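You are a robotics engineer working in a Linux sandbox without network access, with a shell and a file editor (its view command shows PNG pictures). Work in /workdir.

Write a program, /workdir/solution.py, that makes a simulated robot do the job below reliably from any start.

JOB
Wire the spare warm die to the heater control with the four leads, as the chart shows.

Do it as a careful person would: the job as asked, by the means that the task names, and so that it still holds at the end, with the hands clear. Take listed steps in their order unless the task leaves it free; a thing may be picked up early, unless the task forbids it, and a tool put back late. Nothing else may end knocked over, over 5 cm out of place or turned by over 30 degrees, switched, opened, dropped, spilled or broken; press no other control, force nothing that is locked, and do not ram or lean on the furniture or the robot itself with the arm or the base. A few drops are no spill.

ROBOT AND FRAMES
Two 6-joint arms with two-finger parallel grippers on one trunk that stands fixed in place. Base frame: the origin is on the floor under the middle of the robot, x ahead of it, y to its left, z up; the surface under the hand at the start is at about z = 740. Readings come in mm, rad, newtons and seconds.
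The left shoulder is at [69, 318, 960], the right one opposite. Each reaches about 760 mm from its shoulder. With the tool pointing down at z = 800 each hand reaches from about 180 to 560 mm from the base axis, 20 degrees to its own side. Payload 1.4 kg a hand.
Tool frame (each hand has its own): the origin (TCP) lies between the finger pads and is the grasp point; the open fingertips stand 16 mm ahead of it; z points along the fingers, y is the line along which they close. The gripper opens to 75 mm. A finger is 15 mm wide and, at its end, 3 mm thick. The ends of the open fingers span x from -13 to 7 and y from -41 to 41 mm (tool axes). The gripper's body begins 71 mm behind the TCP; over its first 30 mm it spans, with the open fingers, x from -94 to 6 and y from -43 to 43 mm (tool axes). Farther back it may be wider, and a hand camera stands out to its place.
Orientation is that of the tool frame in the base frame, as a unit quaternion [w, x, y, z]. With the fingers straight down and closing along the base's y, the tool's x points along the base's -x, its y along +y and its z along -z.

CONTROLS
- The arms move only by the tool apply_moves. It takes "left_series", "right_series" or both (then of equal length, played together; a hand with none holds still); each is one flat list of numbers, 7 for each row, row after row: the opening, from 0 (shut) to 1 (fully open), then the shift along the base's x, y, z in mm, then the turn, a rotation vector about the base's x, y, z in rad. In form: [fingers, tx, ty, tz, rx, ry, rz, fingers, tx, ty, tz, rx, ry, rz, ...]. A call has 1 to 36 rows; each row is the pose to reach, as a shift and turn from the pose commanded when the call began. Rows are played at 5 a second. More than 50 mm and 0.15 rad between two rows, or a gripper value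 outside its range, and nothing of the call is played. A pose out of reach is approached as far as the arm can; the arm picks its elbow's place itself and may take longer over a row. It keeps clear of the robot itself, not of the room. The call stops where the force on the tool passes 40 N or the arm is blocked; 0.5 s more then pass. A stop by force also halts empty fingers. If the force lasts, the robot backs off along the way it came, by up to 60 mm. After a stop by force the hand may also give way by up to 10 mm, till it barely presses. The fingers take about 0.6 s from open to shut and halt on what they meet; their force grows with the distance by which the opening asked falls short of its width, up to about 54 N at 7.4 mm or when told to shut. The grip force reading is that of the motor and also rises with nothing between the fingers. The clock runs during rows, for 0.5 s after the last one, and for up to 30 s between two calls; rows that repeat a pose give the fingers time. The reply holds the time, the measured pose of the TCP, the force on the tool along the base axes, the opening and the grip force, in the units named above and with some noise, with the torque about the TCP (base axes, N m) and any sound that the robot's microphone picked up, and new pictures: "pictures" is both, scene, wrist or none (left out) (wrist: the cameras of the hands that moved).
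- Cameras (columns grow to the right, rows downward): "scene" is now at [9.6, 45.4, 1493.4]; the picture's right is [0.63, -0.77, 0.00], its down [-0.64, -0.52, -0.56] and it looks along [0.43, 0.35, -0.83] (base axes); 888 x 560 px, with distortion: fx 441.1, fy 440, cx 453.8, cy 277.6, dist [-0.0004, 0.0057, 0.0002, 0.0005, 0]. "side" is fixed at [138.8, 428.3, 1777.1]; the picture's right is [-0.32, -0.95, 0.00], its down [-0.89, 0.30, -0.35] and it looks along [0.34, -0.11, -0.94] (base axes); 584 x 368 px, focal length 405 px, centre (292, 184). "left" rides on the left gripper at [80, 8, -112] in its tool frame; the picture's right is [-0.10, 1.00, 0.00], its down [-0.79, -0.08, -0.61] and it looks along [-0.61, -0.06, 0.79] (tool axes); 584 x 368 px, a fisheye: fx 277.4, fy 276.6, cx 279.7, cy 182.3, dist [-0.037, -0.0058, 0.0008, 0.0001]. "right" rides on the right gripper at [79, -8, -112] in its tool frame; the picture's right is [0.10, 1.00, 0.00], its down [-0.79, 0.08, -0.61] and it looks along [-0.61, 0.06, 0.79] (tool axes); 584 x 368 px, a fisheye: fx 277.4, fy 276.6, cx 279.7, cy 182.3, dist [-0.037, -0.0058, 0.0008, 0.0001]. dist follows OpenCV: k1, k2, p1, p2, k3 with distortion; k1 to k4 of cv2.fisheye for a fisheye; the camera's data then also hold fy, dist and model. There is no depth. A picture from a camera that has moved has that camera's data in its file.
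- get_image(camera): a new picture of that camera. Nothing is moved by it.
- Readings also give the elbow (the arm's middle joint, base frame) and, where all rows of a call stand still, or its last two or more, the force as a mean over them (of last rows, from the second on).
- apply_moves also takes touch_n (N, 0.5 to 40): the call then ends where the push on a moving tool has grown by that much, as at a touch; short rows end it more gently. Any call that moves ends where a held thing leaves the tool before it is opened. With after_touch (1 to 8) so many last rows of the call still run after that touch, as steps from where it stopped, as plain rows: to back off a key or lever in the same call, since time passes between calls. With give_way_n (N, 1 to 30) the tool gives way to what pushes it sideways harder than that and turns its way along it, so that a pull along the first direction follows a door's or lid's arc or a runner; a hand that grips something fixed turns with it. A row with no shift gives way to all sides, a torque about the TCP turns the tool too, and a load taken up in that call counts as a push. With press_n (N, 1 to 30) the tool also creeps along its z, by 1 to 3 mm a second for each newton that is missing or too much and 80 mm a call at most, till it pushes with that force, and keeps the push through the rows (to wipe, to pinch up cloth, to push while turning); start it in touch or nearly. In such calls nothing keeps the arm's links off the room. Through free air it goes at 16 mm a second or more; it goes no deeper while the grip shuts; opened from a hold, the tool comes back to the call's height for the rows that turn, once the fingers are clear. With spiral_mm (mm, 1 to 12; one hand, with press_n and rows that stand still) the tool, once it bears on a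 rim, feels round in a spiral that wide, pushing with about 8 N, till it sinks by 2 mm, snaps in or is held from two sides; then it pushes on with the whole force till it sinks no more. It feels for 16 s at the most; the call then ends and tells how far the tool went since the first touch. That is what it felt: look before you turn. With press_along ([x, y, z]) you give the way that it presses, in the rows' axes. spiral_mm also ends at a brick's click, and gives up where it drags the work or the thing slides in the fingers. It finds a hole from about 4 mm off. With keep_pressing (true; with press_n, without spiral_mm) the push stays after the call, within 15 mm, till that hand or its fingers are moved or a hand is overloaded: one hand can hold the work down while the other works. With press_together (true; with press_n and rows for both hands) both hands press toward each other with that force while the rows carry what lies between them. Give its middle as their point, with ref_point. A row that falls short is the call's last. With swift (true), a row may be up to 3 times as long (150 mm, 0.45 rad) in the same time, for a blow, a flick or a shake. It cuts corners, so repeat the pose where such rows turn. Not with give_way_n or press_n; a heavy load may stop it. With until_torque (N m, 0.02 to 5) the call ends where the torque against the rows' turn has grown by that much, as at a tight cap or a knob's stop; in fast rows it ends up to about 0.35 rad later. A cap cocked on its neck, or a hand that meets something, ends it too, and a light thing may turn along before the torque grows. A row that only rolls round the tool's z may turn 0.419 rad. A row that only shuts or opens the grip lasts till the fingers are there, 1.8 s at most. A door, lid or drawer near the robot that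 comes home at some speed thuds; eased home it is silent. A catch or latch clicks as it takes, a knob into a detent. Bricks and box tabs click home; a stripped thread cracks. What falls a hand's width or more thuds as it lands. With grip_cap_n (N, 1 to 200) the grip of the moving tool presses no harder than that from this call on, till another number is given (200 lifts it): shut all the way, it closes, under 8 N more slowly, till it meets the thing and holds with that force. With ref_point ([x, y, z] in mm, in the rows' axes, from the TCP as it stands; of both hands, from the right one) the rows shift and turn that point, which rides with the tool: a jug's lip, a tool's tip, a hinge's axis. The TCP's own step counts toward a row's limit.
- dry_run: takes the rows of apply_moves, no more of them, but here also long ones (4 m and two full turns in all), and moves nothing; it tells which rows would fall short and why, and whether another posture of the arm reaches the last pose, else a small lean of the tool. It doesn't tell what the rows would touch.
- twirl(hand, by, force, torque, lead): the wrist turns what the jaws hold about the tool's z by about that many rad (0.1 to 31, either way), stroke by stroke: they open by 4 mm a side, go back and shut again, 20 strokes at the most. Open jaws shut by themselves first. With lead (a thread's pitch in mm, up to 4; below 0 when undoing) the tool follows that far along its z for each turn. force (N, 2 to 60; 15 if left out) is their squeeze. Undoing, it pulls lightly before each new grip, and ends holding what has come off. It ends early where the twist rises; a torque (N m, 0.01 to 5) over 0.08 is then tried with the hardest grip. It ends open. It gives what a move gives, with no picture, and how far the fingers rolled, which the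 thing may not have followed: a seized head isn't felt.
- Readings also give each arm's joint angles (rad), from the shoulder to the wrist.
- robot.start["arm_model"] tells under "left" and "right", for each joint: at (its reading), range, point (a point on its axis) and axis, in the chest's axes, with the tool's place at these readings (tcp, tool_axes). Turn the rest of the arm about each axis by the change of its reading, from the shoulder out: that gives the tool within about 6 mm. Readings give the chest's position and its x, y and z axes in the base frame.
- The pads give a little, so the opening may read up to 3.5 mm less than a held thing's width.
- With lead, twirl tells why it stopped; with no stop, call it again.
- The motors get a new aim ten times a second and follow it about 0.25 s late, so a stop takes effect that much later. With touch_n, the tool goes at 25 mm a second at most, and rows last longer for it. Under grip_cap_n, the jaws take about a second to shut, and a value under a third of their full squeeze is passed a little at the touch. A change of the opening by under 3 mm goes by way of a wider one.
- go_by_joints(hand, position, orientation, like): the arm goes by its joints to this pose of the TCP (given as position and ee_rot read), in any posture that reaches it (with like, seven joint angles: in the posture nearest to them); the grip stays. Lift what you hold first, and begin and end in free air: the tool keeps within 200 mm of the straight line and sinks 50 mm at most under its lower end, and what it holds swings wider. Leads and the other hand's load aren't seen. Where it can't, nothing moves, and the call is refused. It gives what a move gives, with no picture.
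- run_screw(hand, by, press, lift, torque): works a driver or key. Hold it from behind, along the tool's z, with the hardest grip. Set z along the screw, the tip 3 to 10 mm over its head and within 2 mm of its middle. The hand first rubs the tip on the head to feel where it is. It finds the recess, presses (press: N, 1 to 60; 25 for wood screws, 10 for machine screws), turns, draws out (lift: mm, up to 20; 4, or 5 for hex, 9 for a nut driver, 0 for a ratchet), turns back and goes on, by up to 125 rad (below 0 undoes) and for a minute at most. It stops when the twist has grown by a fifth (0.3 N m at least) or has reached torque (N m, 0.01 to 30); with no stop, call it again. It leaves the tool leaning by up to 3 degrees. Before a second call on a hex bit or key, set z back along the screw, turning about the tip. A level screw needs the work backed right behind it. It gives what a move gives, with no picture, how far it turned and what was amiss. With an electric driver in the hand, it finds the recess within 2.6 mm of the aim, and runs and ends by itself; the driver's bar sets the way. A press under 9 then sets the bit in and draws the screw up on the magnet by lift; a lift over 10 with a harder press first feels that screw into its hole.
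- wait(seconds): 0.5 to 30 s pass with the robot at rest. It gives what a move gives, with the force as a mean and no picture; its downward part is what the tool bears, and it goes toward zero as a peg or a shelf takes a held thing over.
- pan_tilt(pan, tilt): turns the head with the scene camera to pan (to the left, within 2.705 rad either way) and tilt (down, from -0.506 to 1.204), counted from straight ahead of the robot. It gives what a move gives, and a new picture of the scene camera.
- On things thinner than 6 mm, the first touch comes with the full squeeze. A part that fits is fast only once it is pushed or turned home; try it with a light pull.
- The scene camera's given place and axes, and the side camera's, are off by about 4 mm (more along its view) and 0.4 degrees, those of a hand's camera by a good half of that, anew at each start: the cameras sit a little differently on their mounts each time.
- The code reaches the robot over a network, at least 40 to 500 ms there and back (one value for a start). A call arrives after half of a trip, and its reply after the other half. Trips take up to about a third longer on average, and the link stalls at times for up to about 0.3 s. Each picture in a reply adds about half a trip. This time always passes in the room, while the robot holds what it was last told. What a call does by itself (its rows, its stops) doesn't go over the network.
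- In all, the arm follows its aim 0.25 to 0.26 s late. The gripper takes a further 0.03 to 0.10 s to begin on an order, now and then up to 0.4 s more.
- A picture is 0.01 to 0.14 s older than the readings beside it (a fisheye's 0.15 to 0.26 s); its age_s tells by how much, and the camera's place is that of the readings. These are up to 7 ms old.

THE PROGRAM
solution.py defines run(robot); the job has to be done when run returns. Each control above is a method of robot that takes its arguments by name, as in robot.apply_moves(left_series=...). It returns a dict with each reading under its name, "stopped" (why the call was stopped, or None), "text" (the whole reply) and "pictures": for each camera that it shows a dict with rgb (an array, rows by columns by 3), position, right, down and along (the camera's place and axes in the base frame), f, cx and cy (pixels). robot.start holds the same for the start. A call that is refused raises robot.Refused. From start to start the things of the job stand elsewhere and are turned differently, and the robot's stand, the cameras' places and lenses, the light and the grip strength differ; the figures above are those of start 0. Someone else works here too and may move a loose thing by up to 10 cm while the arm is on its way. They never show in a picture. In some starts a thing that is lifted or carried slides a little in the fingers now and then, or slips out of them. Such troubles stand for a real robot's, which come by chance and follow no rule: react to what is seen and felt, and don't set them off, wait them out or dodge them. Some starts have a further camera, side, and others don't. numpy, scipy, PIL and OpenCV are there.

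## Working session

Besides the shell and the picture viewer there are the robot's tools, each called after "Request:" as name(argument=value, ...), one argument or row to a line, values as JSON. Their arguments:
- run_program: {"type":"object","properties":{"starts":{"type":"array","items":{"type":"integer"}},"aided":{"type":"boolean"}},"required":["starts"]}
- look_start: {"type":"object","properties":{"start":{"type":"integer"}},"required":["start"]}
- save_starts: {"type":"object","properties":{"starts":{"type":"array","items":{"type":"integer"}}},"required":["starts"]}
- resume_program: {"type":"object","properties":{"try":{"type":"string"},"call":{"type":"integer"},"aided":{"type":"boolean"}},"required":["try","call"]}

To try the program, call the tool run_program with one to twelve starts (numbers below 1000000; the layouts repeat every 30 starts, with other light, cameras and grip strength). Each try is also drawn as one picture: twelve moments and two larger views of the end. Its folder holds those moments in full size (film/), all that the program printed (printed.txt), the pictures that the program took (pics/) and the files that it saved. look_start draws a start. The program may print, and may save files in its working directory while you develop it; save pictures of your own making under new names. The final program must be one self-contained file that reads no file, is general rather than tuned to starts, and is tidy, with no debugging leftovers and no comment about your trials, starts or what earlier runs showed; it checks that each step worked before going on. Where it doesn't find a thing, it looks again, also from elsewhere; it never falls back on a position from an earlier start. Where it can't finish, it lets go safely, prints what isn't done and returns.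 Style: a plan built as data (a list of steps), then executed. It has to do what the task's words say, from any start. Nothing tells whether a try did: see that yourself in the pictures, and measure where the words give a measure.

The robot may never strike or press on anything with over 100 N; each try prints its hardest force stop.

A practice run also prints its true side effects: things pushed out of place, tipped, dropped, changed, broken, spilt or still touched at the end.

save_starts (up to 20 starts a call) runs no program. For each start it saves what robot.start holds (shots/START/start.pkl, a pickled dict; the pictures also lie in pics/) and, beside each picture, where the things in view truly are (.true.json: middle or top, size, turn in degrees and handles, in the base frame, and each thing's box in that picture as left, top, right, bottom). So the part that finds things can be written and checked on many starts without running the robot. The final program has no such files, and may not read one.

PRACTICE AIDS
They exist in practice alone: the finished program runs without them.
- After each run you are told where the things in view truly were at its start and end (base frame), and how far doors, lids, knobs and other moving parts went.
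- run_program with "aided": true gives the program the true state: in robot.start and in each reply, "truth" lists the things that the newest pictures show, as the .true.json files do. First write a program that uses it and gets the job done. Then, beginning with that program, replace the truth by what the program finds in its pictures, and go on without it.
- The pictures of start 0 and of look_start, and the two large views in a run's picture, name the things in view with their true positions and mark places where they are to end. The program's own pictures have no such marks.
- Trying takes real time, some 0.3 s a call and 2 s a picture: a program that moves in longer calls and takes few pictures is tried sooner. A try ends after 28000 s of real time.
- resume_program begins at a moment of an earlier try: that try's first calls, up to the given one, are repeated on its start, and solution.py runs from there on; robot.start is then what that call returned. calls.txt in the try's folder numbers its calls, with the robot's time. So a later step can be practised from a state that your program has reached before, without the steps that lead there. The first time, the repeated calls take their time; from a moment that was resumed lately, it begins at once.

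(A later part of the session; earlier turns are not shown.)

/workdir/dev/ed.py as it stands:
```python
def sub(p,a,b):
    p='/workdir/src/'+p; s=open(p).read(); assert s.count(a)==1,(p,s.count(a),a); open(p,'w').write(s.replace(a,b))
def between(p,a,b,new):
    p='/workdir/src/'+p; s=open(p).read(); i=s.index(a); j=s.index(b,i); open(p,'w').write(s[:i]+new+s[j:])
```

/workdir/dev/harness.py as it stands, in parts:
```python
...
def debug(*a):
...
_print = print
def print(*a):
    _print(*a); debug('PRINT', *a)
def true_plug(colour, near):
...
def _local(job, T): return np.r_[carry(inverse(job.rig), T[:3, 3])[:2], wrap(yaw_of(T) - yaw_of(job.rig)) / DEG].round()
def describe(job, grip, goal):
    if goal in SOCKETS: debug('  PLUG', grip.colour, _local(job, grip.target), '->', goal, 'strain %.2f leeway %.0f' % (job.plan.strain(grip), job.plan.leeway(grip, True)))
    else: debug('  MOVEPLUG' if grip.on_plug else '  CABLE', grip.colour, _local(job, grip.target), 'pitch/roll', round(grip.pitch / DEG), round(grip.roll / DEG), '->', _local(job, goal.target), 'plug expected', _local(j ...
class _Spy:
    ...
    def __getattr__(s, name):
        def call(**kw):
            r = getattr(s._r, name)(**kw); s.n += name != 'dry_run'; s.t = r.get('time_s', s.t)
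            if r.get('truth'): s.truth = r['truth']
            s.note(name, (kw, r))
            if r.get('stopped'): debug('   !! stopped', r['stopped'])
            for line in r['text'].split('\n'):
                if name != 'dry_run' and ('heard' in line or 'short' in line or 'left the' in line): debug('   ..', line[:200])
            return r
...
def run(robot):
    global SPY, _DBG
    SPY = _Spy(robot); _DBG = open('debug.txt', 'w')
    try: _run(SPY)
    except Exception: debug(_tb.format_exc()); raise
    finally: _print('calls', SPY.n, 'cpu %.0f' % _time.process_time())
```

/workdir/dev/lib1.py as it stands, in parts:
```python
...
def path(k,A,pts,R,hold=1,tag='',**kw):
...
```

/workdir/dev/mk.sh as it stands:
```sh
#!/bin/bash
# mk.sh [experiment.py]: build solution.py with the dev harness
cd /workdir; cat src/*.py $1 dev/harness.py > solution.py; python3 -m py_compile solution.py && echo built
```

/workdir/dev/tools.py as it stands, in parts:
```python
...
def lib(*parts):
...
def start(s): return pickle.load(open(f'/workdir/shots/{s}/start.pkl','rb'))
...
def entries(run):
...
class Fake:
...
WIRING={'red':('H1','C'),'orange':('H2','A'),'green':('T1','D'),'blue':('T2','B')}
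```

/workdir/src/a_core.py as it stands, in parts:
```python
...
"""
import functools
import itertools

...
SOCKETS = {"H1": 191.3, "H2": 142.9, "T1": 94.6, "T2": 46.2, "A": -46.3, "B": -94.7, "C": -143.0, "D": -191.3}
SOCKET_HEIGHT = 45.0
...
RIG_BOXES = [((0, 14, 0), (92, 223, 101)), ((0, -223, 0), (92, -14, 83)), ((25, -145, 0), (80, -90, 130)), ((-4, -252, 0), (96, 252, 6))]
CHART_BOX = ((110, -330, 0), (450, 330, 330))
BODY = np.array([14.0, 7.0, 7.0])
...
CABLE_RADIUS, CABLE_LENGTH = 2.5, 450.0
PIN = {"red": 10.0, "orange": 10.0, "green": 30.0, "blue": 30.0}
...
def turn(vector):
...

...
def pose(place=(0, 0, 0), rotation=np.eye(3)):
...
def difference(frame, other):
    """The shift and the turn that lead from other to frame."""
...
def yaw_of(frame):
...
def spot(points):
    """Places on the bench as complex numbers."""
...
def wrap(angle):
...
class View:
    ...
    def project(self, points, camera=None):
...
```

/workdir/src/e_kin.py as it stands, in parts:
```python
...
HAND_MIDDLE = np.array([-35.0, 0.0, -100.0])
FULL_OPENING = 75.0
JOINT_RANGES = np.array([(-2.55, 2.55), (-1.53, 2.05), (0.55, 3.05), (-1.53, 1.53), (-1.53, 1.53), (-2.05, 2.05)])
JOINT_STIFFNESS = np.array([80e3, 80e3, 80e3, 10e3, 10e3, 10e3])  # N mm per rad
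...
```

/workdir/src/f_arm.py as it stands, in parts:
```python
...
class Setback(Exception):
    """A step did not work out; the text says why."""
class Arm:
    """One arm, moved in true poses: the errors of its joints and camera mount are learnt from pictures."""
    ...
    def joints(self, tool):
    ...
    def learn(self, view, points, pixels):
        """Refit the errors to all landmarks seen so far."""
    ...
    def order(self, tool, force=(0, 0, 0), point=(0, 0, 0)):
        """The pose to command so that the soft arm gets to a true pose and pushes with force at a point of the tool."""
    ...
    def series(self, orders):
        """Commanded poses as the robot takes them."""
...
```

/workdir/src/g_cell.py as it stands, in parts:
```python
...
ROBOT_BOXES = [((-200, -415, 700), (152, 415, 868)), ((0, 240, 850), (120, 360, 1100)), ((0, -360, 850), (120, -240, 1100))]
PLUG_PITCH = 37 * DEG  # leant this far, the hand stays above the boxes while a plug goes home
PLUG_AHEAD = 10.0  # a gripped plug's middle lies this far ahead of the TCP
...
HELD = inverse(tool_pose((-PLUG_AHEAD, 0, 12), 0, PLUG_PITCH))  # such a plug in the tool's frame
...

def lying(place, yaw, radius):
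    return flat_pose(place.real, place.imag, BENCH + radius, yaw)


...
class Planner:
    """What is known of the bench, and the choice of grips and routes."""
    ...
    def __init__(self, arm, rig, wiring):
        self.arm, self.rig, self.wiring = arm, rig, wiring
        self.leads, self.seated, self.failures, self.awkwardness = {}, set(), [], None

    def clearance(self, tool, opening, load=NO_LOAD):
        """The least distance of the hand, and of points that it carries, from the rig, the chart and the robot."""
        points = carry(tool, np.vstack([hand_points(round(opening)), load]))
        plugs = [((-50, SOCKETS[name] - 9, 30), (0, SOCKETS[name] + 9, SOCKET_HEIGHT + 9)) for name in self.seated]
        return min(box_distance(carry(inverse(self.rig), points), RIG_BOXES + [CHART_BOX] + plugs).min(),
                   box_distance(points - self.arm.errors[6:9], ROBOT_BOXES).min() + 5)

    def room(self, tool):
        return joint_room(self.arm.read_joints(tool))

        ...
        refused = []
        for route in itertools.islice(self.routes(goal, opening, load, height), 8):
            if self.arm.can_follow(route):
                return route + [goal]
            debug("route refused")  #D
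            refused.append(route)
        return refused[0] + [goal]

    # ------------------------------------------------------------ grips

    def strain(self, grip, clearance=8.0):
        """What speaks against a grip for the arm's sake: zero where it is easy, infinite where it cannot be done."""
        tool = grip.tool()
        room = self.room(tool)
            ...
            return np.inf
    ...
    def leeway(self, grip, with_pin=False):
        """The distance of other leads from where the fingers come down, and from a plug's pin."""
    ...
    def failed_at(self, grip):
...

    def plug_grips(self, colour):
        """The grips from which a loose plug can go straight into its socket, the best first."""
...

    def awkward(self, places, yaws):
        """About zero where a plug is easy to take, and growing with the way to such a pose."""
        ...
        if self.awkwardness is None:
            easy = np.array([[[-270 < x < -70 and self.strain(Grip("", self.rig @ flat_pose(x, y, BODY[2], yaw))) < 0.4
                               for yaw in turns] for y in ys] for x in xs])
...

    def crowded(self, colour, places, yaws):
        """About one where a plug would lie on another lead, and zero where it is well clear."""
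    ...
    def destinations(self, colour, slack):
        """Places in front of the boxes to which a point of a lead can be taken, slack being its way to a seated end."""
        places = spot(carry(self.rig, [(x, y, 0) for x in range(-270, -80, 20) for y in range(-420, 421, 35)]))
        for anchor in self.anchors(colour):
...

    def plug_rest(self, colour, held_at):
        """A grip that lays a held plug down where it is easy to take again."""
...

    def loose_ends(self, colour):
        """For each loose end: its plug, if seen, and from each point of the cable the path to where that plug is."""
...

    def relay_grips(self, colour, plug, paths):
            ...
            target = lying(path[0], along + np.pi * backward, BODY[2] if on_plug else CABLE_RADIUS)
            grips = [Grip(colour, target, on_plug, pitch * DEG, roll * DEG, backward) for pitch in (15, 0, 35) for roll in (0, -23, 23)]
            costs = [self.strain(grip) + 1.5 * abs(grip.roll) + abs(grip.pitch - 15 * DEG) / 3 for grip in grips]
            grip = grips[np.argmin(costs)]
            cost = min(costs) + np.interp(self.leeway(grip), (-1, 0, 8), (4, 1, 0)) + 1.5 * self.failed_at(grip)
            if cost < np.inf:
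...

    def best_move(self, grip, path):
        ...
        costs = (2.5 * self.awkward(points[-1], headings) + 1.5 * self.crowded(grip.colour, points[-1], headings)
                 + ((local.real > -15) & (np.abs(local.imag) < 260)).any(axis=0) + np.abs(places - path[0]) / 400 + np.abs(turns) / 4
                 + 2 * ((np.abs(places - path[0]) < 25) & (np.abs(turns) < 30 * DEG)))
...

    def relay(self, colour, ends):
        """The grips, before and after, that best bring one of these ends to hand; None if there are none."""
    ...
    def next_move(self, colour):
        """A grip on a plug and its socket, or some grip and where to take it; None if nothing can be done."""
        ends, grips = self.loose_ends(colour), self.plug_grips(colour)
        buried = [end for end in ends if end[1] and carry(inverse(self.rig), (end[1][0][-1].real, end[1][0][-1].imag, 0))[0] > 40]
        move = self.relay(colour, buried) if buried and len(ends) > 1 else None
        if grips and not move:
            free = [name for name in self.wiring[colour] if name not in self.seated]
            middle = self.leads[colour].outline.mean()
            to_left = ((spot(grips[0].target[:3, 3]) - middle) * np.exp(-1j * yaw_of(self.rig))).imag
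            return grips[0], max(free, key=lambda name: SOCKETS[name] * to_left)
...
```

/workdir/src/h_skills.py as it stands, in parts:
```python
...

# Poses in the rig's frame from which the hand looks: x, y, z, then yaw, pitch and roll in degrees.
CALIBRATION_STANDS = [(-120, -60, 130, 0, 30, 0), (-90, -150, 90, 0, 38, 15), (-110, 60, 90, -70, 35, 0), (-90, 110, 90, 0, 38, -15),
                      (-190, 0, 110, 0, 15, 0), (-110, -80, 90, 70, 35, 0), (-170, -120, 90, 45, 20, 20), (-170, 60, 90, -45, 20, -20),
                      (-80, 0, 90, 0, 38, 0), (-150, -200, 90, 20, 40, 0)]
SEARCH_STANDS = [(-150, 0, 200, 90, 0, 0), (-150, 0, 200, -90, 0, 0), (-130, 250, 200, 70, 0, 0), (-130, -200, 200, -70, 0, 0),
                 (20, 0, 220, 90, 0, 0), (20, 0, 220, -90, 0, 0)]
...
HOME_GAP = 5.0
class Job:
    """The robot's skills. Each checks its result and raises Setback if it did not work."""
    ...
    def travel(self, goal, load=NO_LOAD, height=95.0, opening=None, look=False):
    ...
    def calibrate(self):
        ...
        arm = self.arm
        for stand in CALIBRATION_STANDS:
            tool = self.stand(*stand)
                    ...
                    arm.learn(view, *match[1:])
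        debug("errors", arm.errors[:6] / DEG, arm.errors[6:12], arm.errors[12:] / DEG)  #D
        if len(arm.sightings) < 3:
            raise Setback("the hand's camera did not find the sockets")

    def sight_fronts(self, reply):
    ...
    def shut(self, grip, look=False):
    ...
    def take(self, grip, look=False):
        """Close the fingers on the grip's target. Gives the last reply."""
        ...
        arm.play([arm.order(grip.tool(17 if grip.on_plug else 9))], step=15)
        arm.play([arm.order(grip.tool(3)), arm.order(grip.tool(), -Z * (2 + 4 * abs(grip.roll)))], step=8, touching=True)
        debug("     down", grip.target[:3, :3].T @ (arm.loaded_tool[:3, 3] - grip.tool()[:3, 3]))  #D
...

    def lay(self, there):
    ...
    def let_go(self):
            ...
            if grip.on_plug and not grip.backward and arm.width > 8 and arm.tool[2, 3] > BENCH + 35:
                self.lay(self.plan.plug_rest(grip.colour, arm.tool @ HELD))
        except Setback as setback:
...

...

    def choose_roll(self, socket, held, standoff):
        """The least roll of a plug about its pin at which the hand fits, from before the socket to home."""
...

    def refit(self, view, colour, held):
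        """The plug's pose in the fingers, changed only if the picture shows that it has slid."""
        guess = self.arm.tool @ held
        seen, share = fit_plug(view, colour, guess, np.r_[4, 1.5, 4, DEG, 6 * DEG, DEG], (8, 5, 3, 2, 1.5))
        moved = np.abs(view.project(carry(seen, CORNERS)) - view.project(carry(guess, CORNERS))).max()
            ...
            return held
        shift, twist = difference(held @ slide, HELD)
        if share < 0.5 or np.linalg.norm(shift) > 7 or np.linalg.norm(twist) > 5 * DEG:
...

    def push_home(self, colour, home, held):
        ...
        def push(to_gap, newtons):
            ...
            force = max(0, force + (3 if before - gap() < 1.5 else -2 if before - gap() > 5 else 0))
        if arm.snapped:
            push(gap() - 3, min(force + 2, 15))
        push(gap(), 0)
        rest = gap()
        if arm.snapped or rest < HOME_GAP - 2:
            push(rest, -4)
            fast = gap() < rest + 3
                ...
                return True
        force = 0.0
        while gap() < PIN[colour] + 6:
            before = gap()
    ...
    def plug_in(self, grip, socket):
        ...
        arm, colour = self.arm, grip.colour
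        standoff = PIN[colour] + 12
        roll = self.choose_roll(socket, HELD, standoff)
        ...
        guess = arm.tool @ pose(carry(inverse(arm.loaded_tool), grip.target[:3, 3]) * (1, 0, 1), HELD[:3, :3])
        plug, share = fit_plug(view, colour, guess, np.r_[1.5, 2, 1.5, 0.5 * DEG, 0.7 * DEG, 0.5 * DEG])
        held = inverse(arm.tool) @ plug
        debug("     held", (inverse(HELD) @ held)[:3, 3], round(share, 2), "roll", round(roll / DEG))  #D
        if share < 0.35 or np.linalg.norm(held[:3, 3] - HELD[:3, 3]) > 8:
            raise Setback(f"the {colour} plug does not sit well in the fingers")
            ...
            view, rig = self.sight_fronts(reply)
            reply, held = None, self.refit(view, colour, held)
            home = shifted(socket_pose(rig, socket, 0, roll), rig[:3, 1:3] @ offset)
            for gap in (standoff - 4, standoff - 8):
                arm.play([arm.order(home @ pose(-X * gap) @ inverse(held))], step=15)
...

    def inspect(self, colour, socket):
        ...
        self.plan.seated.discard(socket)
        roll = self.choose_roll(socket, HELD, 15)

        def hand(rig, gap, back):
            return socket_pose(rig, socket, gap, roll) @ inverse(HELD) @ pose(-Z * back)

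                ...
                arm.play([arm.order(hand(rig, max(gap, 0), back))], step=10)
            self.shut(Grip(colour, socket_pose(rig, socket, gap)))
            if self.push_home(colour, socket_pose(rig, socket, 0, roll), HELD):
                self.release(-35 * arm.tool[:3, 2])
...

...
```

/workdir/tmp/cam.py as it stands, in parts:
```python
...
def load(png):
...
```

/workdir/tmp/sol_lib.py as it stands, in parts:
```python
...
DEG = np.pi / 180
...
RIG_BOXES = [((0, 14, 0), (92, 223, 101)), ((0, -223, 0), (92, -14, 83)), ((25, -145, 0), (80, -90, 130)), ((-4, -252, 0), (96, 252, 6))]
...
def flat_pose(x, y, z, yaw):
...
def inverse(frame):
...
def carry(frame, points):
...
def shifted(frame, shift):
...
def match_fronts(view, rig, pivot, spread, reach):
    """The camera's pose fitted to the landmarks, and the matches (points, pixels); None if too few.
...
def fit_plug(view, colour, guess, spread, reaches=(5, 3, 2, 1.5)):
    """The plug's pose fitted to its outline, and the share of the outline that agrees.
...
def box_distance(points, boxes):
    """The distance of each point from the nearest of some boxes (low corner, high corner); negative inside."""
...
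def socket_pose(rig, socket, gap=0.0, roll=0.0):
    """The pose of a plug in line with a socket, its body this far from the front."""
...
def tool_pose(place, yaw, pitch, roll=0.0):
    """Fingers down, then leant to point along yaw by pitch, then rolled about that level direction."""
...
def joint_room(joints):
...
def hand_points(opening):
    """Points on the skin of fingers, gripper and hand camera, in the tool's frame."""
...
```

View /workdir/tmp/a.png

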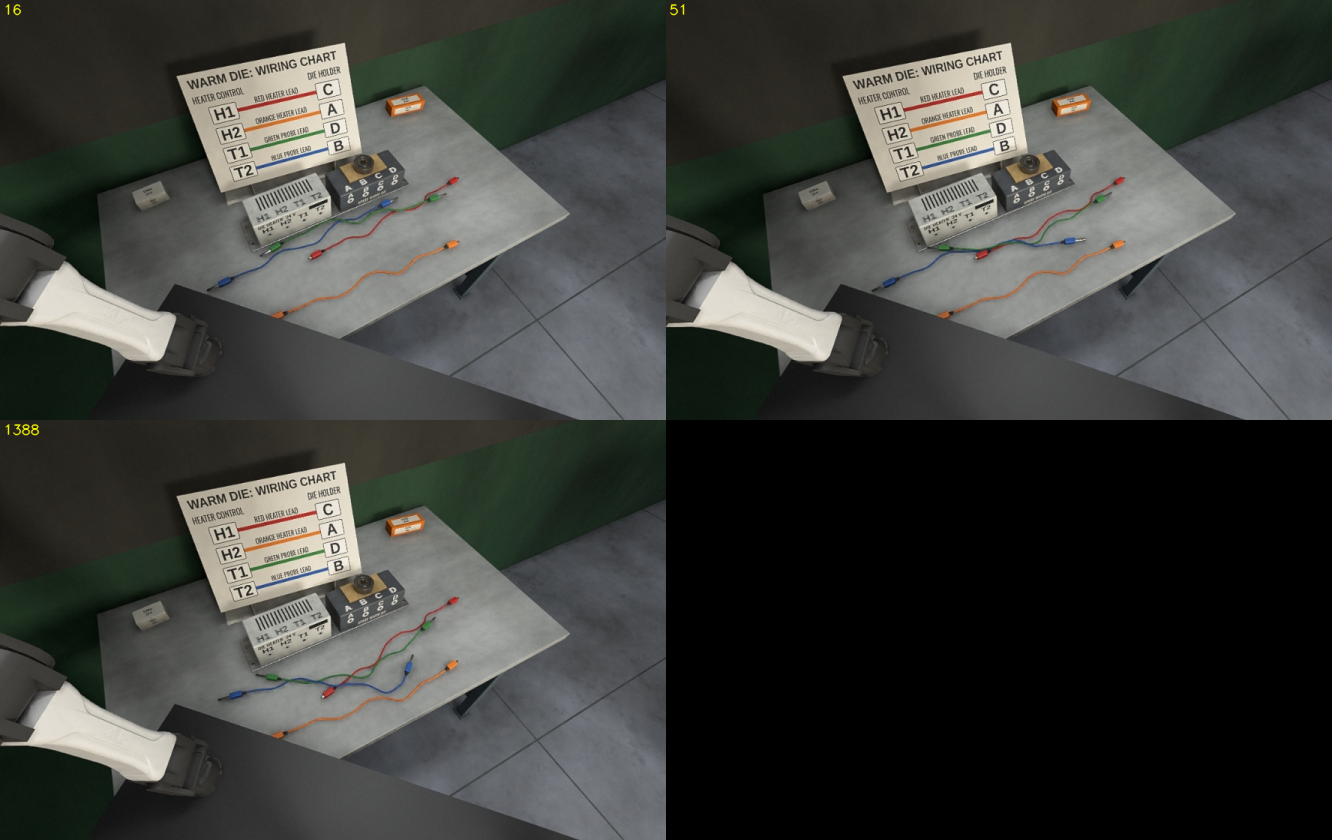

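```bash
cd /workdir; PYTHONPATH=dev python3 - <<'E'
from ed import *
between('h_skills.py','''        if arm.snapped:
            push(gap() - 3''','''        force = 0.0
        while gap()''','''        if arm.snapped:
            push(gap() - 3, min(force + 2, 15))
        push(gap() + 2 * arm.snapped, 0)
        if arm.snapped or gap() < HOME_GAP - 2:
            return True
''')
s=open('dev/harness.py').read()
s=s.replace("""    _print(*a); debug('PRINT', *a)""","""    debug('PRINT', *a); _LAST[:] = a
    if LOUD: _print(*a)
_LAST = []; LOUD = globals().get('LOUD', False); CAP = globals().get('CAP', 800)
class _Cap(BaseException): pass
def restore(robot, run, upto):
    f = open(f'/workdir/runs/{run}/log.pkl', 'rb'); st = None
    while True:
        try: n, t, d = _pickle.load(f)
        except EOFError: break
        if n > upto: break
        if t == 'survey': st = d
    job = Job(robot); job.rig, errors, seated, failures, job.wiring = st
    job.arm = job.arms[0]; job.arm.errors = errors; job.plan = Planner(job.arm, job.rig, job.wiring); job.plan.seated = seated; job.plan.failures = failures
    return job""")
s=s.replace("""        def call(**kw):
""","""        def call(**kw):
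            if s.n > CAP: raise _Cap()
""")
s=s.replace("""    except Exception: debug""","""    except _Cap: _LAST[:] = ['CAPPED']
    except Exception: debug""")
s=s.replace("""_print('calls', SPY.n,""","""_print(*_LAST * (not LOUD), 'calls', SPY.n,""")
open('dev/harness.py','w').write(s)
E
cat > dev/x4.py <<'E'
LOUD=True
def run(robot):
    job=restore(robot,'019_start15',13); arm=job.arm; plan=job.plan
    job.travel(job.rig@tool_pose((-70,100,110),0,37*DEG))
    for pitch,ahead in ((37,10),(30,13)):
      held=inverse(tool_pose((-ahead,0,12),0,pitch*DEG))
      for roll in (-30,0,30,45,60):
        row=[]
        for gap in (0,12,18,24):
            t=socket_pose(job.rig,'H1',gap,roll*DEG)@inverse(held)
            txt=robot.dry_run(**arm.series([arm.order(shifted(t,Z*70)),arm.order(t)]))['text']
            import re; m=re.findall(r'short by ([\d.]+) mm',txt)
            pts=carry(t,hand_points(14))
            row.append('%s/rob%.0f/rig%.0f'%(m[-1] if m else 'ok',box_distance(pts-arm.errors[6:9],ROBOT_BOXES).min(),box_distance(carry(inverse(job.rig),pts),RIG_BOXES).min()))
        print(pitch,roll,row,'room %.2f'%plan.room(t),arm.order(t)[:3,3])
E
dev/mk.sh dev/x4.py; sed -n 1,30p runs/019_start15/calls.txt | cut -c1-60 | tr '\n' ';'
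```

```text
built
1 5.0 s apply_moves;2 8.4 s apply_moves;3 13.2 s apply_moves;4 14.4 s pan_tilt;5 17.3 s pan_tilt;6 17.9 s dry_run;7 22.6 s apply_moves;8 25.8 s apply_moves;9 26.3 s dry_run;10 29.5 s apply_moves;11 30.1 s dry_run;12 33.9 s apply_moves;13 34.3 s dry_run;14 36.5 s apply_moves;15 37.2 s dry_run;16 42.0 s apply_moves;17 45.8 s apply_moves;18 46.9 s pan_tilt;19 50.1 s dry_run;20 54.8 s apply_moves;21 58.4 s apply_moves;22 60.1 s apply_moves;23 61.2 s apply_moves;24 62.8 s apply_moves;25 64.6 s apply_moves;26 66.0 s apply_moves;27 67.4 s apply_moves;28 67.7 s dry_run;29 72.3 s apply_moves;30 75.8 s apply_moves;
```

```bash
cd /workdir; sed -i "s/s.n += name != 'dry_run'/s.n += 1/" dev/harness.py; dev/mk.sh dev/x4.py
```

```text
built
```

Request:
resume_program(
  try="019_start15",
  call=18,
)

```text
start 15: the program ran to its end; ended at 58 s after 43 calls; force stops 0; side effects: none; picture: runs/020_start15/film.png
truly, at the start (base frame, mm): red lead middle [341.0, 284.0, 746.0]; red plug middle [236.0, 496.0, 747.0], turned 148.0 degrees; red plug middle [477.0, 81.0, 747.0], turned 125.0 degrees; orange lead middle [398.0, 112.0, 743.0]; orange plug middle [197.0, 242.0, 747.0], turned 169.0 degrees; orange plug middle [599.0, -17.0, 747.0], turned -63.0 degrees; green lead middle [346.0, 286.0, 743.0]; green plug middle [158.0, 450.0, 747.0], turned 129.0 degrees; green plug middle [534.0, 121.0, 747.0], turned -38.0 degrees; blue lead middle [380.0, 170.0, 744.0]; blue plug middle [220.0, 363.0, 747.0], turned 98.0 degrees; blue plug middle [533.0, -28.0, 747.0], turned -51.0 degrees; wiring chart middle [687.0, 336.0, 903.0], turned -54.0 degrees
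truly, at the end (base frame, mm): red lead middle [341.0, 284.0, 746.0]; red plug middle [236.0, 496.0, 747.0], turned 148.0 degrees; red plug middle [477.0, 81.0, 747.0], turned 125.0 degrees; orange lead middle [398.0, 112.0, 743.0]; orange plug middle [197.0, 242.0, 747.0], turned 169.0 degrees; orange plug middle [599.0, -17.0, 747.0], turned -63.0 degrees; green lead middle [346.0, 286.0, 743.0]; green plug middle [158.0, 450.0, 747.0], turned 129.0 degrees; green plug middle [534.0, 121.0, 747.0], turned -38.0 degrees; blue lead middle [380.0, 170.0, 744.0]; blue plug middle [220.0, 363.0, 747.0], turned 98.0 degrees; blue plug middle [533.0, -28.0, 747.0], turned -51.0 degrees; wiring chart middle [687.0, 336.0, 903.0], turned -54.0 degrees
37 -30 ['43.0/rob-39/rig6', '42.0/rob-41/rig18', '42.0/rob-45/rig24', '42.0/rob-49/rig30'] room -0.11 [254.5 379.7 809.4]
37 0 ['26.0/rob-20/rig6', '28.0/rob-27/rig18', '29.0/rob-31/rig24', '29.0/rob-36/rig30'] room 0.08 [265.  367.1 806.2]
37 30 ['ok/rob-4/rig5', 'ok/rob-12/rig16', 'ok/rob-16/rig16', '29.0/rob-18/rig17'] room 0.43 [265.4 358.3 792.4]
37 45 ['ok/rob8/rig-7', 'ok/rob-1/rig-4', 'ok/rob-5/rig2', 'ok/rob-10/rig8'] room 0.63 [262.7 356.7 785.5]
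37 60 ['ok/rob16/rig-16', 'ok/rob7/rig-4', 'ok/rob3/rig2', 'ok/rob-1/rig8'] room 0.55 [258.8 356.7 779.6]
30 -30 ['31.0/rob-36/rig5', '29.0/rob-36/rig17', '29.0/rob-37/rig23', '29.0/rob-41/rig29'] room -0.00 [252.9 378.6 807.5]
30 0 ['8.0/rob-16/rig5', '12.0/rob-18/rig16', '14.0/rob-23/rig21', '15.0/rob-27/rig27'] room 0.17 [263.4 366.1 804.9]
30 30 ['ok/rob7/rig1', 'ok/rob-1/rig11', 'ok/rob-5/rig11', 'ok/rob-10/rig11'] room 0.50 [263.8 356.7 791.8]
30 45 ['ok/rob18/rig-11', 'ok/rob10/rig-11', 'ok/rob5/rig-6', 'ok/rob1/rig0'] room 0.71 [261.1 354.8 785. ]
30 60 ['ok/rob27/rig-24', 'ok/rob18/rig-12', 'ok/rob14/rig-6', 'ok/rob10/rig0'] room 0.57 [257.1 354.5 779.3]
calls 43 cpu 1
```

```bash
cd /workdir; cat > tmp/q5.py <<'E'
import sys; sys.path.insert(0,'dev')
from tools import *
S=lib(); DEG=S.DEG
arm=S.Arm(Fake(start(15)),'left'); rig=S.flat_pose(431,263,740,45*DEG)
for pitch,ahead in ((37,10),(37,15),(33,13),(30,15),(30,18),(26,18),(22,20),(18,20)):
    held=S.inverse(S.tool_pose((-ahead,0,12),0,pitch*DEG)); row=[]
    for roll in (0,10,20,30,35,40,45):
        T=[S.socket_pose(rig,'H1',g,roll*DEG)@S.inverse(held) for g in (18,0)]
        P=[S.carry(t,S.hand_points(14)) for t in T]
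        row.append('%4.0f/%3.0f/%.2f'%(S.box_distance(P[0],S.ROBOT_BOXES[:1]).min(),S.box_distance(S.carry(S.inverse(rig),P[1]),S.RIG_BOXES).min(),S.joint_room(arm.joints(T[0]))))
    print(pitch,ahead,*row)
E
python3 tmp/q5.py; python3 - <<'E'
import json,glob
for s in (15,16,24,19,3,25,0,13):
    import pickle; d=pickle.load(open(f'/workdir/shots/{s}/start.pkl','rb')); print(s,d['chest position'],d['arm_model']['left']['joints'][0]['point'] if 'joints' in d['arm_model']['left'] else list(d['arm_model']['left'])[:4])
E
```

```text
37 10  -22/  6/0.13  -16/  6/0.24   -8/  5/0.36   -0/  5/0.49    4/  5/0.56    8/  1/0.63   11/ -7/0.59
37 15  -22/ 11/0.12  -19/ 11/0.23  -12/ 10/0.35   -4/ 10/0.49    0/  9/0.56    4/  1/0.63    8/ -7/0.60
33 13  -16/  7/0.18   -9/  6/0.29   -5/  4/0.41    5/  4/0.54    9/  4/0.61   14/ -1/0.68   16/ -9/0.64
30 15  -15/  7/0.22   -7/  5/0.32    1/  3/0.44    9/  3/0.57   14/  3/0.64   17/ -3/0.71   20/-11/0.68
30 18  -18/ 10/0.21   -9/  7/0.31   -1/  6/0.43    7/  6/0.57   12/  4/0.64   15/ -3/0.71   18/-11/0.68
26 18   -8/  8/0.27   -5/  3/0.37    5/  2/0.48   14/  2/0.61   18/  1/0.68   21/ -6/0.75   25/-14/0.73
22 20   -7/  5/0.32    1/  1/0.42   10/  1/0.53   18/  0/0.66   23/ -2/0.73   27/ -9/0.78   31/-17/0.69
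18 20   -4/  3/0.37    5/ -2/0.47   15/ -2/0.58   25/ -4/0.71   30/ -6/0.77   34/-13/0.73   39/-20/0.64
15 [0.1, -0.2, 960.0] ['at', 'range', 'point', 'axis']
16 [-0.1, -0.1, 959.9] ['at', 'range', 'point', 'axis']
24 [0.1, -0.1, 960.1] ['at', 'range', 'point', 'axis']
19 [-0.0, -0.1, 960.0] ['at', 'range', 'point', 'axis']
3 [0.0, 0.1, 959.9] ['at', 'range', 'point', 'axis']
25 [0.0, 0.0, 959.9] ['at', 'range', 'point', 'axis']
0 [-0.1, 0.0, 960.0] ['at', 'range', 'point', 'axis']
13 [-0.2, 0.2, 960.1] ['at', 'range', 'point', 'axis']
```

```bash
cd /workdir; cat > tmp/q5.py <<'E'
import sys; sys.path.insert(0,'dev')
from tools import *
S=lib(); DEG=S.DEG
for n,tag,d in entries('019_start15'):
    if tag=='survey': rig,errors=d[:2]; break
arm=S.Arm(Fake(start(15)),'left'); arm.errors=errors
for pitch,ahead in ((37,10),(30,13)):
    held=S.inverse(S.tool_pose((-ahead,0,12),0,pitch*DEG))
    for roll in (0,30,45):
        row=[]
        for g in (0,12,18,24):
            t=arm.order(S.socket_pose(rig,'H1',g,roll*DEG)@S.inverse(held)); P=S.carry(t,S.hand_points(14)); D=S.box_distance(P,S.ROBOT_BOXES[:1])
            row.append('%4.0f %s'%(D.min(),P[D.argmin()].round()))
        print(pitch,roll,*row)
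E
python3 tmp/q5.py; grep -n "def match_fronts" -A48 src/b_fronts.py
```

```text
37 0  -10 [142. 278. 845.]  -18 [134. 269. 846.]  -22 [130. 264. 846.]  -22 [125. 259. 846.]
37 30   12 [164. 250. 842.]    4 [156. 240. 842.]   -1 [151. 236. 842.]   -5 [147. 231. 842.]
37 45   21 [173. 238. 834.]   12 [164. 229. 834.]    8 [160. 224. 834.]    4 [156. 219. 834.]
30 0   -3 [144. 282. 865.]   -8 [144. 279. 848.]  -12 [140. 275. 848.]  -16 [136. 270. 848.]
30 30   22 [174. 246. 859.]   13 [165. 237. 860.]    9 [161. 232. 860.]    5 [157. 228. 860.]
30 45   32 [184. 262. 822.]   23 [175. 252. 822.]   19 [171. 248. 822.]   14 [166. 243. 822.]
85:def match_fronts(view, rig, pivot, spread, reach):
86-    """The camera's pose fitted to the landmarks, and the matches (points, pixels); None if too few.
87-
88-    The pose may differ from view.pose by a shift and a turn about pivot, of about spread (mm, rad).
89-    """
90-    about = pose(pivot)
91-
92-    def camera_at(step):
93-        return about @ small_pose(step) @ inverse(about) @ view.pose
94-
95-    camera = view.pose
96-    if reach > 5:
97-        best = 0
98-        for roll in (0, -3 * DEG, 3 * DEG):
99-            trial = camera_at(np.r_[0, 0, 0, rig[:3, 0] * roll])
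100-            votes = sum(cv2.dilate(ramp(score, 0.55, 0.9), np.ones((9, 9))) for score in mark_scores(view, trial, rig, reach))
101-            value, offset = peak(blur(votes, 3))
102-            if value > best:
103-                best, camera = value, shifted(trial, rig[:3, :3] @ (Y * offset[0] - Z * offset[1]) / FINE)
104-    start = np.r_[carry(camera @ inverse(view.pose), pivot) - pivot, turn_vector(camera @ inverse(view.pose))]
105-    for window, slack in ((5, 2.0), (4, 0.7), (2.5, 0.3)):
106-        points, pixels = [], []
107-        for (place, _), score in zip(MARKS, mark_scores(view, camera, rig, window)):
108-            value, offset = peak(score)
109-            if value > 0.72:
110-                points.append(carry(rig, place))
111-                pixels.append(view.project(carry(rig, place - (Y * offset[0] - Z * offset[1]) / FINE), camera))
112-        if len(points) < 4:
113-            return None
114-        points, pixels = np.array(points), np.array(pixels)
115-        start = robust_fit(lambda step: (view.project(points, camera_at(step)) - pixels).ravel() / slack, np.repeat(spread, 3), start)
116-        camera = camera_at(start)
117-    good = np.linalg.norm(view.project(points, camera) - pixels, axis=1) < 0.9
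118-    return (camera, points[good], pixels[good]) if good.sum() >= 4 else None
119-
120-
```

```bash
cd /workdir; PYTHONPATH=dev python3 - <<'E'
from ed import *
between('g_cell.py','PLUG_PITCH = 37','def lying','''# The hand's pitch, and how far a plug's middle lies ahead of the TCP, so that the hand stays above the boxes while the plug goes home.
HOLDS = [(37 * DEG, 10.0), (30 * DEG, 16.0)]
PLUG_OPENING, CABLE_OPENING = 25.0, 15.0
NO_LOAD = np.zeros((0, 3))
Approach = collections.namedtuple("Approach", "hold roll standoff")  # to a socket; the roll is about the plug's pin


def held_pose(hold):
    """A plug that is held in this way, in the tool's frame."""
    return inverse(tool_pose((-hold[1], 0, 12), 0, hold[0]))


class Grip:
    """A way to take a plug, or the cable, from the bench. The hand leans along the target's x."""

    def __init__(self, colour, target, on_plug=True, hold=HOLDS[0], roll=0.0):
        self.colour, self.target, self.on_plug, self.hold, self.roll = colour, target, on_plug, hold, roll
        self.opening, self.radius = (PLUG_OPENING, BODY[2]) if on_plug else (CABLE_OPENING, CABLE_RADIUS)
        self.backward = False  # whether a plug's pin points against the target's x

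    def tool(self, lift=0.0):
        """The hand's pose with the fingertips this far above the bench."""
        pitch, ahead = self.hold
        tool = tool_pose(self.target[:3, 3] - ahead * self.target[:3, 0], yaw_of(self.target), pitch, self.roll)
        up = self.target[:3, :3] @ turn(X * self.roll) @ Z
        lowest = carry(tool, hand_points(self.opening)[:4])[:, 2].min()
        return shifted(tool, up * (self.target[2, 3] - self.radius - lowest) / up[2] + Z * lift)

    def moved(self, place, yaw):
        """The same hold, upright, at another place on the bench."""
        return Grip(self.colour, lying(place, yaw, self.radius), self.on_plug, self.hold)


''')
between('g_cell.py','    def clearance(self','    def room(self','''    def rig_clearance(self, points):
        plugs = [((-50, SOCKETS[name] - 9, 30), (0, SOCKETS[name] + 9, SOCKET_HEIGHT + 9)) for name in self.seated]
        return box_distance(carry(inverse(self.rig), points), RIG_BOXES + [CHART_BOX] + plugs).min()

    def body_clearance(self, tool, points):
        """The distance of points of the tool from the robot's body: as the robot reckons it, and in truth."""
        return min(box_distance(carry(self.arm.order(tool), points), ROBOT_BOXES).min(),
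                   box_distance(carry(tool, points) - self.arm.errors[6:9], ROBOT_BOXES).min() + 12)

    def clearance(self, tool, opening, load=NO_LOAD):
        """The least distance of the hand, and of points that it carries, from the rig, the chart and the robot."""
        points = np.vstack([hand_points(round(opening)), load])
        return min(self.rig_clearance(carry(tool, points)), self.body_clearance(tool, points) + 3)

''')
sub('g_cell.py','''        self.leads, self.seated, self.failures, self.awkwardness = {}, set(), [], None
''','''        self.leads, self.approaches, self.seated, self.failures, self.awkwardness = {}, {}, set(), [], None
''')
sub('g_cell.py','''    # ------------------------------------------------------------ grips
''','''    def looking_poses(self, count):
        """Easy poses, as unlike each other as may be, from which the hand's camera sees the sockets."""
        sockets, tools = carry(self.rig, [(0, y, SOCKET_HEIGHT) for y in SOCKETS.values()]), []
        for x, y, z, yaw, pitch, roll in itertools.product((-120, -80, -170), (-60, 20, -140, 100, -220), (120, 80),
                                                           (0, 35, -35, 70, -70), (35, 15), (0, 20, -20)):
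            tool = self.rig @ tool_pose((x, y, z), yaw * DEG, pitch * DEG, roll * DEG)
            rays = sockets - carry(tool, CAMERA_PLACE)
            ranges = np.linalg.norm(rays, axis=1)
            seen = (rays @ tool[:3, :3] @ CAMERA_AXIS > 0.75 * ranges) & (rays @ self.rig[:3, 0] > 0.55 * ranges) & (ranges < 330)
            if seen.sum() >= 3 and self.room(tool) > 0.15 and self.clearance(tool, 20) > 30:
                tools.append(tool)
        joints = np.array([self.arm.joints(tool) for tool in tools]) * (1.5, 1.5, 1.5, 1, 1, 0.5)
        chosen = [0]
        while len(chosen) < min(count, len(tools)):
            chosen.append(np.linalg.norm(joints[:, None] - joints[chosen], axis=2).min(axis=1).argmax())
        return [tools[index] for index in chosen[:1] + sorted(chosen[1:], key=lambda index: joints[index, 0] - 3 * joints[index, 5])]

    def best_approach(self, colour, socket):
        """The way of holding a plug that leaves the hand most room, from before the socket to home."""
        options, points = [], hand_points(14)
        for hold, roll, spare in itertools.product(HOLDS, np.arange(-35, 36, 5) * DEG, (12, 8)):
            far, home = (socket_pose(self.rig, socket, gap, roll) @ inverse(held_pose(hold)) for gap in (PIN[colour] + spare, 0))
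            cost = (abs(roll) + 0.4 * (hold != HOLDS[0]) + (12 - spare) / 20 + max(0, 0.3 - min(self.room(far), self.room(home))) * 6
                    + max(0, 12 - self.body_clearance(far, points)) / 9)
            options.append((cost, Approach(hold, roll, PIN[colour] + spare)))
        debug("approach", socket, round(min(options)[0], 2), round(min(options)[1].hold[1]), round(min(options)[1].roll / DEG), min(options)[1].standoff)  #D
        return min(options)[1]

    # ------------------------------------------------------------ grips
''')
between('g_cell.py','    def plug_grips(self','    def awkward','''    def plug_moves(self, colour):
        """Each grip from which a loose plug can go straight into a socket, and that socket; the best first."""
        lead, moves = self.leads[colour], []
        for plug in lead.plugs:
            to_left = ((spot(plug[:3, 3]) - lead.outline.mean()) * np.exp(-1j * yaw_of(self.rig))).imag
            socket = max(set(self.wiring[colour]) - self.seated, key=lambda name: SOCKETS[name] * to_left)
            grip = Grip(colour, plug, hold=self.approaches[socket].hold)
            moves.append((self.strain(grip) + self.failed_at(grip) + np.interp(self.leeway(grip, True), (-1, 0, 6), (2, 0.9, 0)), grip, socket))
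        return [(grip, socket) for cost, grip, socket in sorted(moves, key=lambda item: item[0]) if cost < 2]

''')
between('g_cell.py','            grips = [Grip(colour, target, on_plug, pitch','            cost = min(costs)','''            grips = [Grip(colour, target, on_plug, (pitch * DEG, (0.27 if on_plug else 0.2) * pitch), roll * DEG)
                     for pitch in (15, 0, 35) for roll in (0, -8, 8, -15, 15, -23, 23)]
            costs = [self.strain(grip) + 1.2 * abs(grip.roll) + 6 * grip.roll ** 2 * (not on_plug) + abs(grip.hold[0] - 15 * DEG) / 3 for grip in grips]
            grip = grips[np.argmin(costs)]
            grip.backward = backward
''')
between('g_cell.py','        ends, grips = self.loose_ends','        buried =','''        ends = self.loose_ends(colour)
''')
s=open('src/g_cell.py').read(); i=s.index('        move = self.relay(colour, buried)')
open('src/g_cell.py','w').write(s[:i]+'''        move = self.relay(colour, buried) if buried and len(ends) > 1 else None
        return move or next(iter(self.plug_moves(colour)), None) or self.relay(colour, ends)


''')
sub('a_core.py','import functools\n','import collections\nimport functools\n')
sub('e_kin.py','FULL_OPENING = 75.0\n','CAMERA_PLACE, CAMERA_AXIS = np.array([80.0, 0.0, -112.0]), np.array([-0.61, 0.0, 0.79])\nFULL_OPENING = 75.0\n')
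between('h_skills.py','# Poses in the rig','SEARCH_STANDS','''# Poses in the rig's frame from which the hand looks for a lead: x, y, z, then yaw, pitch and roll in degrees.
''')
between('h_skills.py','        for stand in CALIBRATION_STANDS:','        debug("errors"','''        for tool in self.plan.looking_poses(11):
            view = arm.view(self.travel(tool, height=110, look=True))
            known = len(arm.sightings) > 2
            match = match_fronts(view, self.rig, arm.tool[:3, 3], (6, 2 * DEG) if known else (15, 4 * DEG), 16 if known else 36)
            debug("  calib", _local(self, tool), match and (len(match[1]), round(np.abs(view.project(match[1]) - match[2]).mean(), 1)))  #D
            if match:
                arm.learn(view, *match[1:])
''')
sub('h_skills.py','''        if len(arm.sightings) < 3:
            raise Setback("the hand's camera did not find the sockets")
''','''        if len(arm.sightings) < 4:
            raise Setback("the hand's camera did not find the sockets")
        self.plan.approaches = {socket: self.plan.best_approach(colour, socket) for colour in self.wiring for socket in self.wiring[colour]}
''')
between('h_skills.py','    def choose_roll','    def refit','')
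sub('h_skills.py','def refit(self, view, colour, held):','def refit(self, view, grip, held):')
sub('h_skills.py','''        guess = self.arm.tool @ held
        seen, share''','''        colour, guess = grip.colour, self.arm.tool @ held
        seen, share''')
sub('h_skills.py','difference(held @ slide, HELD)','difference(held @ slide, held_pose(grip.hold))')
sub('h_skills.py','self.refit(view, colour, held)','self.refit(view, grip, held)')
between('h_skills.py','''        standoff = PIN[colour] + 12''','''        plug, share = fit_plug(view, colour, guess, np.r_[1.5''','''        hold, roll, standoff = self.plan.approaches[socket]
        view, meant = arm.view(self.take(grip, look=True)), held_pose(hold)
        guess = arm.tool @ pose(carry(inverse(arm.loaded_tool), grip.target[:3, 3]) * (1, 0, 1), meant[:3, :3])
''')
sub('h_skills.py','(inverse(HELD) @ held)[:3, 3]','(inverse(meant) @ held)[:3, 3]')
sub('h_skills.py','held[:3, 3] - HELD[:3, 3]) > 8','held[:3, 3] - meant[:3, 3]) > 8')
sub('h_skills.py','for gap in (standoff - 4, standoff - 8):','for gap in ((standoff + PIN[colour] + 4) / 2, PIN[colour] + 4):')
sub('h_skills.py','''        roll = self.choose_roll(socket, HELD, 15)
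''','''        hold, roll, _ = self.plan.approaches[socket]
        held = held_pose(hold)
''')
sub('h_skills.py','@ inverse(HELD) @ pose(-Z * back)','@ inverse(held) @ pose(-Z * back)')
sub('h_skills.py','self.shut(Grip(colour, socket_pose(rig, socket, gap)))','self.shut(Grip(colour, socket_pose(rig, socket, gap), hold=hold))')
sub('h_skills.py','socket_pose(rig, socket, 0, roll), HELD):','socket_pose(rig, socket, 0, roll), held):')
sub('h_skills.py','''self.lay(self.plan.plug_rest(grip.colour, arm.tool @ HELD))''','''self.lay(self.plan.plug_rest(grip, arm.tool @ held_pose(grip.hold)))''')
sub('h_skills.py','-Z * (2 + 4 * abs(grip.roll))','-Z * (2.5 + 6 * abs(grip.roll))')
between('g_cell.py','    def plug_rest','    def loose_ends','''    def plug_rest(self, grip, held_at):
        """A grip that lays a held plug down where it is easy to take again."""
        places, yaws = (axis.ravel() for axis in np.meshgrid(self.destinations(grip.colour, CABLE_LENGTH - 80), yaw_of(self.rig) + self.FIELD[2]))
        costs = 2 * self.awkward(places, yaws) + self.crowded(grip.colour, places, yaws) + np.abs(places - spot(held_at[:3, 3])) / 500
        best = np.argmin(costs + np.abs(wrap(yaws - yaw_of(held_at))) / 3)
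        return grip.moved(places[best], yaws[best])

''')
s=open('dev/harness.py').read()
s=s.replace("round(grip.pitch / DEG)","round(grip.hold[0] / DEG)").replace("    return job\n","    job.plan.approaches = {k: job.plan.best_approach(c, k) for c in job.wiring for k in job.wiring[c]}\n    return job\n")
open('dev/harness.py','w').write(s)
E
grep -n "HELD\|PLUG_PITCH\|PLUG_AHEAD\|\.pitch\|plug_grips" src/*.py; dev/mk.sh
cat > tmp/q5.py <<'E'
import sys,time; sys.path.insert(0,'dev')
from tools import *
S=lib(); DEG=S.DEG
for rig in (S.flat_pose(540,329,740,0),S.flat_pose(431,263,740,45*DEG),S.flat_pose(501,192,740,45*DEG)):
    arm=S.Arm(Fake(start(15)),'left'); p=S.Planner(arm,rig,WIRING); t=time.time()
    T=p.looking_poses(11); print(round(time.time()-t,1),[ (S.carry(S.inverse(rig),t[:3,3]).round().astype(int).tolist()) for t in T])
    print(np.array([arm.joints(t) for t in T]).T)
    print([(k,round(a.hold[1]),round(a.roll/DEG),a.standoff) for c in WIRING for k in WIRING[c] for a in [p.best_approach(c,k)]])
E
python3 tmp/q5.py
```

```text
built
0.4 [[-120, -60, 120], [-80, 100, 120], [-120, -140, 80], [-170, -220, 80], [-170, 100, 80], [-80, 100, 120], [-120, 100, 120], [-120, -220, 80], [-170, 100, 80], [-80, -140, 80], [-170, 100, 80]]
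[[-0.1  0.5 -0.3 -0.7  0.5  0.4  0.2 -0.7  0.6 -0.4  0.4]
 [ 0.1  0.4  0.5  0.3  0.1  0.9  0.5  0.8  0.3  0.5  0.1]
 [ 2.3  1.9  1.8  2.4  2.5  1.   1.6  1.4  2.1  2.   2.6]
 [ 0.1  0.6  0.6 -0.1 -0.1  1.4  0.8  1.1  0.4  0.4 -0.2]
 [-0.1  0.6  0.2 -0.3  0.4  0.4 -0.4 -0.7  0.3 -0.6 -0.2]
 [-0.1  1.7  0.9  0.1  1.1  1.  -0.3 -1.2 -0.1 -1.7 -0.9]]
[('H1', 10, 0, 22.0), ('C', 10, 0, 22.0), ('H2', 10, 0, 22.0), ('A', 10, 0, 22.0), ('T1', 10, 0, 42.0), ('D', 10, 0, 42.0), ('T2', 10, 0, 42.0), ('B', 10, 0, 42.0)]
0.3 [[-120, -60, 120], [-170, -60, 80], [-80, 100, 120], [-80, -140, 120], [-120, -60, 80], [-120, -140, 80], [-80, 100, 120], [-170, -220, 80], [-80, 100, 120], [-80, 20, 120], [-170, 100, 120]]
[[-0.6 -0.8 -0.3 -0.6 -0.3 -0.4  0.1 -0.7 -0.2 -0.2 -0.5]
 [ 0.4  0.3 -0.1  0.7  0.3  0.6 -0.1  1.1 -0.5  0.6 -0.1]
 [ 1.9  2.3  2.5  1.3  2.3  1.8  2.4  0.7  2.8  1.6  2.4]
 [ 0.8  0.   0.5  0.9 -0.1  0.4  0.5  1.3  0.2  1.3  0.9]
 [-0.6 -0.5 -0.3 -0.4  0.4  0.1  0.3 -0.3 -0.3 -0.2 -0.3]
 [-1.4 -0.1  0.2 -0.  -0.1 -0.7 -0.1 -1.4 -1.  -1.6 -1.9]]
[('H1', 16, 35, 22.0), ('C', 10, 0, 22.0), ('H2', 10, 5, 22.0), ('A', 10, 0, 22.0), ('T1', 10, 0, 42.0), ('D', 10, 0, 42.0), ('T2', 10, 0, 42.0), ('B', 10, 0, 42.0)]
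0.2 [[-120, -60, 120], [-80, -140, 80], [-120, -60, 80], [-80, -60, 80], [-80, -140, 120], [-80, 100, 120], [-80, 100, 80], [-80, 20, 80], [-170, 100, 120], [-170, 100, 120], [-170, 100, 80]]
[[-0.7 -0.6 -0.5 -0.5 -0.4 -0.1 -0.2 -0.5 -0.8 -0.5 -0.5]
 [ 0.7  0.9  0.5  1.1  0.9  0.2  0.1  0.3  0.2 -0.1  0.6]
 [ 1.3  1.3  1.9  0.7  1.   2.2  2.6  2.2  2.1  2.5  1.8]
 [ 1.   0.4  0.1  1.3  0.8  0.4 -0.2  0.1  0.8  0.4  1.2]
 [-0.6 -0.4 -0.1 -0.4  0.1  0.2  0.1 -0.5 -0.6 -0.2 -0.1]
 [-1.4  0.  -0.1 -0.7 -0.7 -0.4 -0.5 -1.3 -1.5 -1.3 -1.9]]
[('H1', 10, 0, 22.0), ('C', 10, -10, 22.0), ('H2', 10, 0, 22.0), ('A', 10, 0, 22.0), ('T1', 10, 0, 42.0), ('D', 10, -20, 42.0), ('T2', 10, 0, 42.0), ('B', 10, 0, 42.0)]
```

```bash
cd /workdir; PYTHONPATH=dev python3 - <<'E'
from ed import *
sub('g_cell.py','for x in range(-270, -80, 20)','for x in range(-250, -80, 20)')
sub('g_cell.py','[[[-270 < x < -70 and','[[[-250 < x < -70 and')
sub('g_cell.py','''                 + ((local.real > -15) & (np.abs(local.imag) < 260)).any(axis=0) +''','''                 + ((local.real > -15) & (np.abs(local.imag) < 260) | (local.real < BENCH_EDGE + 30)).any(axis=0)
                 +''')
sub('a_core.py','CHART_BOX =','BENCH_EDGE = -300.0\nCHART_BOX =')
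E
sed -i "s/'CAP', 800/'CAP', 900/" dev/harness.py; dev/mk.sh
```

```text
built
```

Request:
run_program(
  starts=[15,19],
  aided=true,
)

```text
start 15: the program ran to its end; ended at 1905 s after 901 calls; force stops 0; side effects: none; picture: runs/021_start15/film.png
truly, at the start (base frame, mm): red lead middle [341.0, 284.0, 746.0]; red plug middle [236.0, 496.0, 747.0], turned 148.0 degrees; red plug middle [477.0, 81.0, 747.0], turned 125.0 degrees; orange lead middle [398.0, 112.0, 743.0]; orange plug middle [197.0, 242.0, 747.0], turned 169.0 degrees; orange plug middle [599.0, -17.0, 747.0], turned -63.0 degrees; green lead middle [346.0, 286.0, 743.0]; green plug middle [158.0, 450.0, 747.0], turned 129.0 degrees; green plug middle [534.0, 121.0, 747.0], turned -38.0 degrees; blue lead middle [380.0, 170.0, 744.0]; blue plug middle [220.0, 363.0, 747.0], turned 98.0 degrees; blue plug middle [533.0, -28.0, 747.0], turned -51.0 degrees; wiring chart middle [687.0, 336.0, 903.0], turned -54.0 degrees
truly, at the end (base frame, mm): red lead middle [398.0, 110.0, 773.0]; red plug middle [519.0, 148.0, 785.0], turned -41.0 degrees; red plug middle [412.0, 133.0, 749.0], turned 30.0 degrees; orange lead middle [333.0, 190.0, 770.0]; orange plug middle [319.0, 350.0, 785.0], turned 136.0 degrees; orange plug middle [453.0, 218.0, 784.0], turned -146.0 degrees; green lead middle [389.0, 137.0, 762.0]; green plug middle [361.0, 324.0, 785.0], turned 158.0 degrees; green plug middle [562.0, 124.0, 785.0], turned 167.0 degrees; blue lead middle [385.0, 155.0, 768.0]; blue plug middle [395.0, 290.0, 785.0], turned 142.0 degrees; blue plug middle [494.0, 192.0, 785.0], turned -126.0 degrees
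CAPPED calls 901 cpu 122

start 19: the program ran to its end; ended at 2085 s after 901 calls; force stops 0; side effects: none; picture: runs/021_start19/film.png
truly, at the start (base frame, mm): red lead middle [544.0, 41.0, 743.0]; red plug middle [367.0, 201.0, 747.0], turned 155.0 degrees; red plug middle [728.0, -111.0, 747.0], turned -57.0 degrees; orange lead middle [346.0, 50.0, 743.0]; orange plug middle [190.0, 232.0, 747.0], turned 158.0 degrees; orange plug middle [503.0, -131.0, 747.0], turned -88.0 degrees; green lead middle [507.0, 131.0, 745.0]; green plug middle [346.0, 317.0, 747.0], turned 118.0 degrees; green plug middle [649.0, -72.0, 747.0], turned -49.0 degrees; blue lead middle [406.0, 229.0, 743.0]; blue plug middle [221.0, 396.0, 747.0], turned 113.0 degrees; blue plug middle [589.0, 60.0, 747.0], turned -24.0 degrees; wiring chart middle [645.0, 397.0, 903.0], turned -51.0 degrees
truly, at the end (base frame, mm): red lead middle [422.0, 145.0, 760.0]; red plug middle [357.0, 314.0, 785.0], turned -150.0 degrees; red plug middle [591.0, 80.0, 785.0], turned 139.0 degrees; orange lead middle [396.0, 151.0, 766.0]; orange plug middle [391.0, 280.0, 785.0], turned 136.0 degrees; orange plug middle [521.0, 144.0, 784.0], turned 158.0 degrees; green lead middle [466.0, 112.0, 764.0]; green plug middle [430.0, 251.0, 785.0], turned 93.0 degrees; green plug middle [633.0, 53.0, 785.0], turned 136.0 degrees; blue lead middle [413.0, 98.0, 753.0]; blue plug middle [367.0, 58.0, 753.0], turned -136.0 degrees; blue plug middle [565.0, 121.0, 785.0], turned -63.0 degrees; wiring chart middle [645.0, 397.0, 903.0], turned -51.0 degrees
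CAPPED calls 901 cpu 118
```

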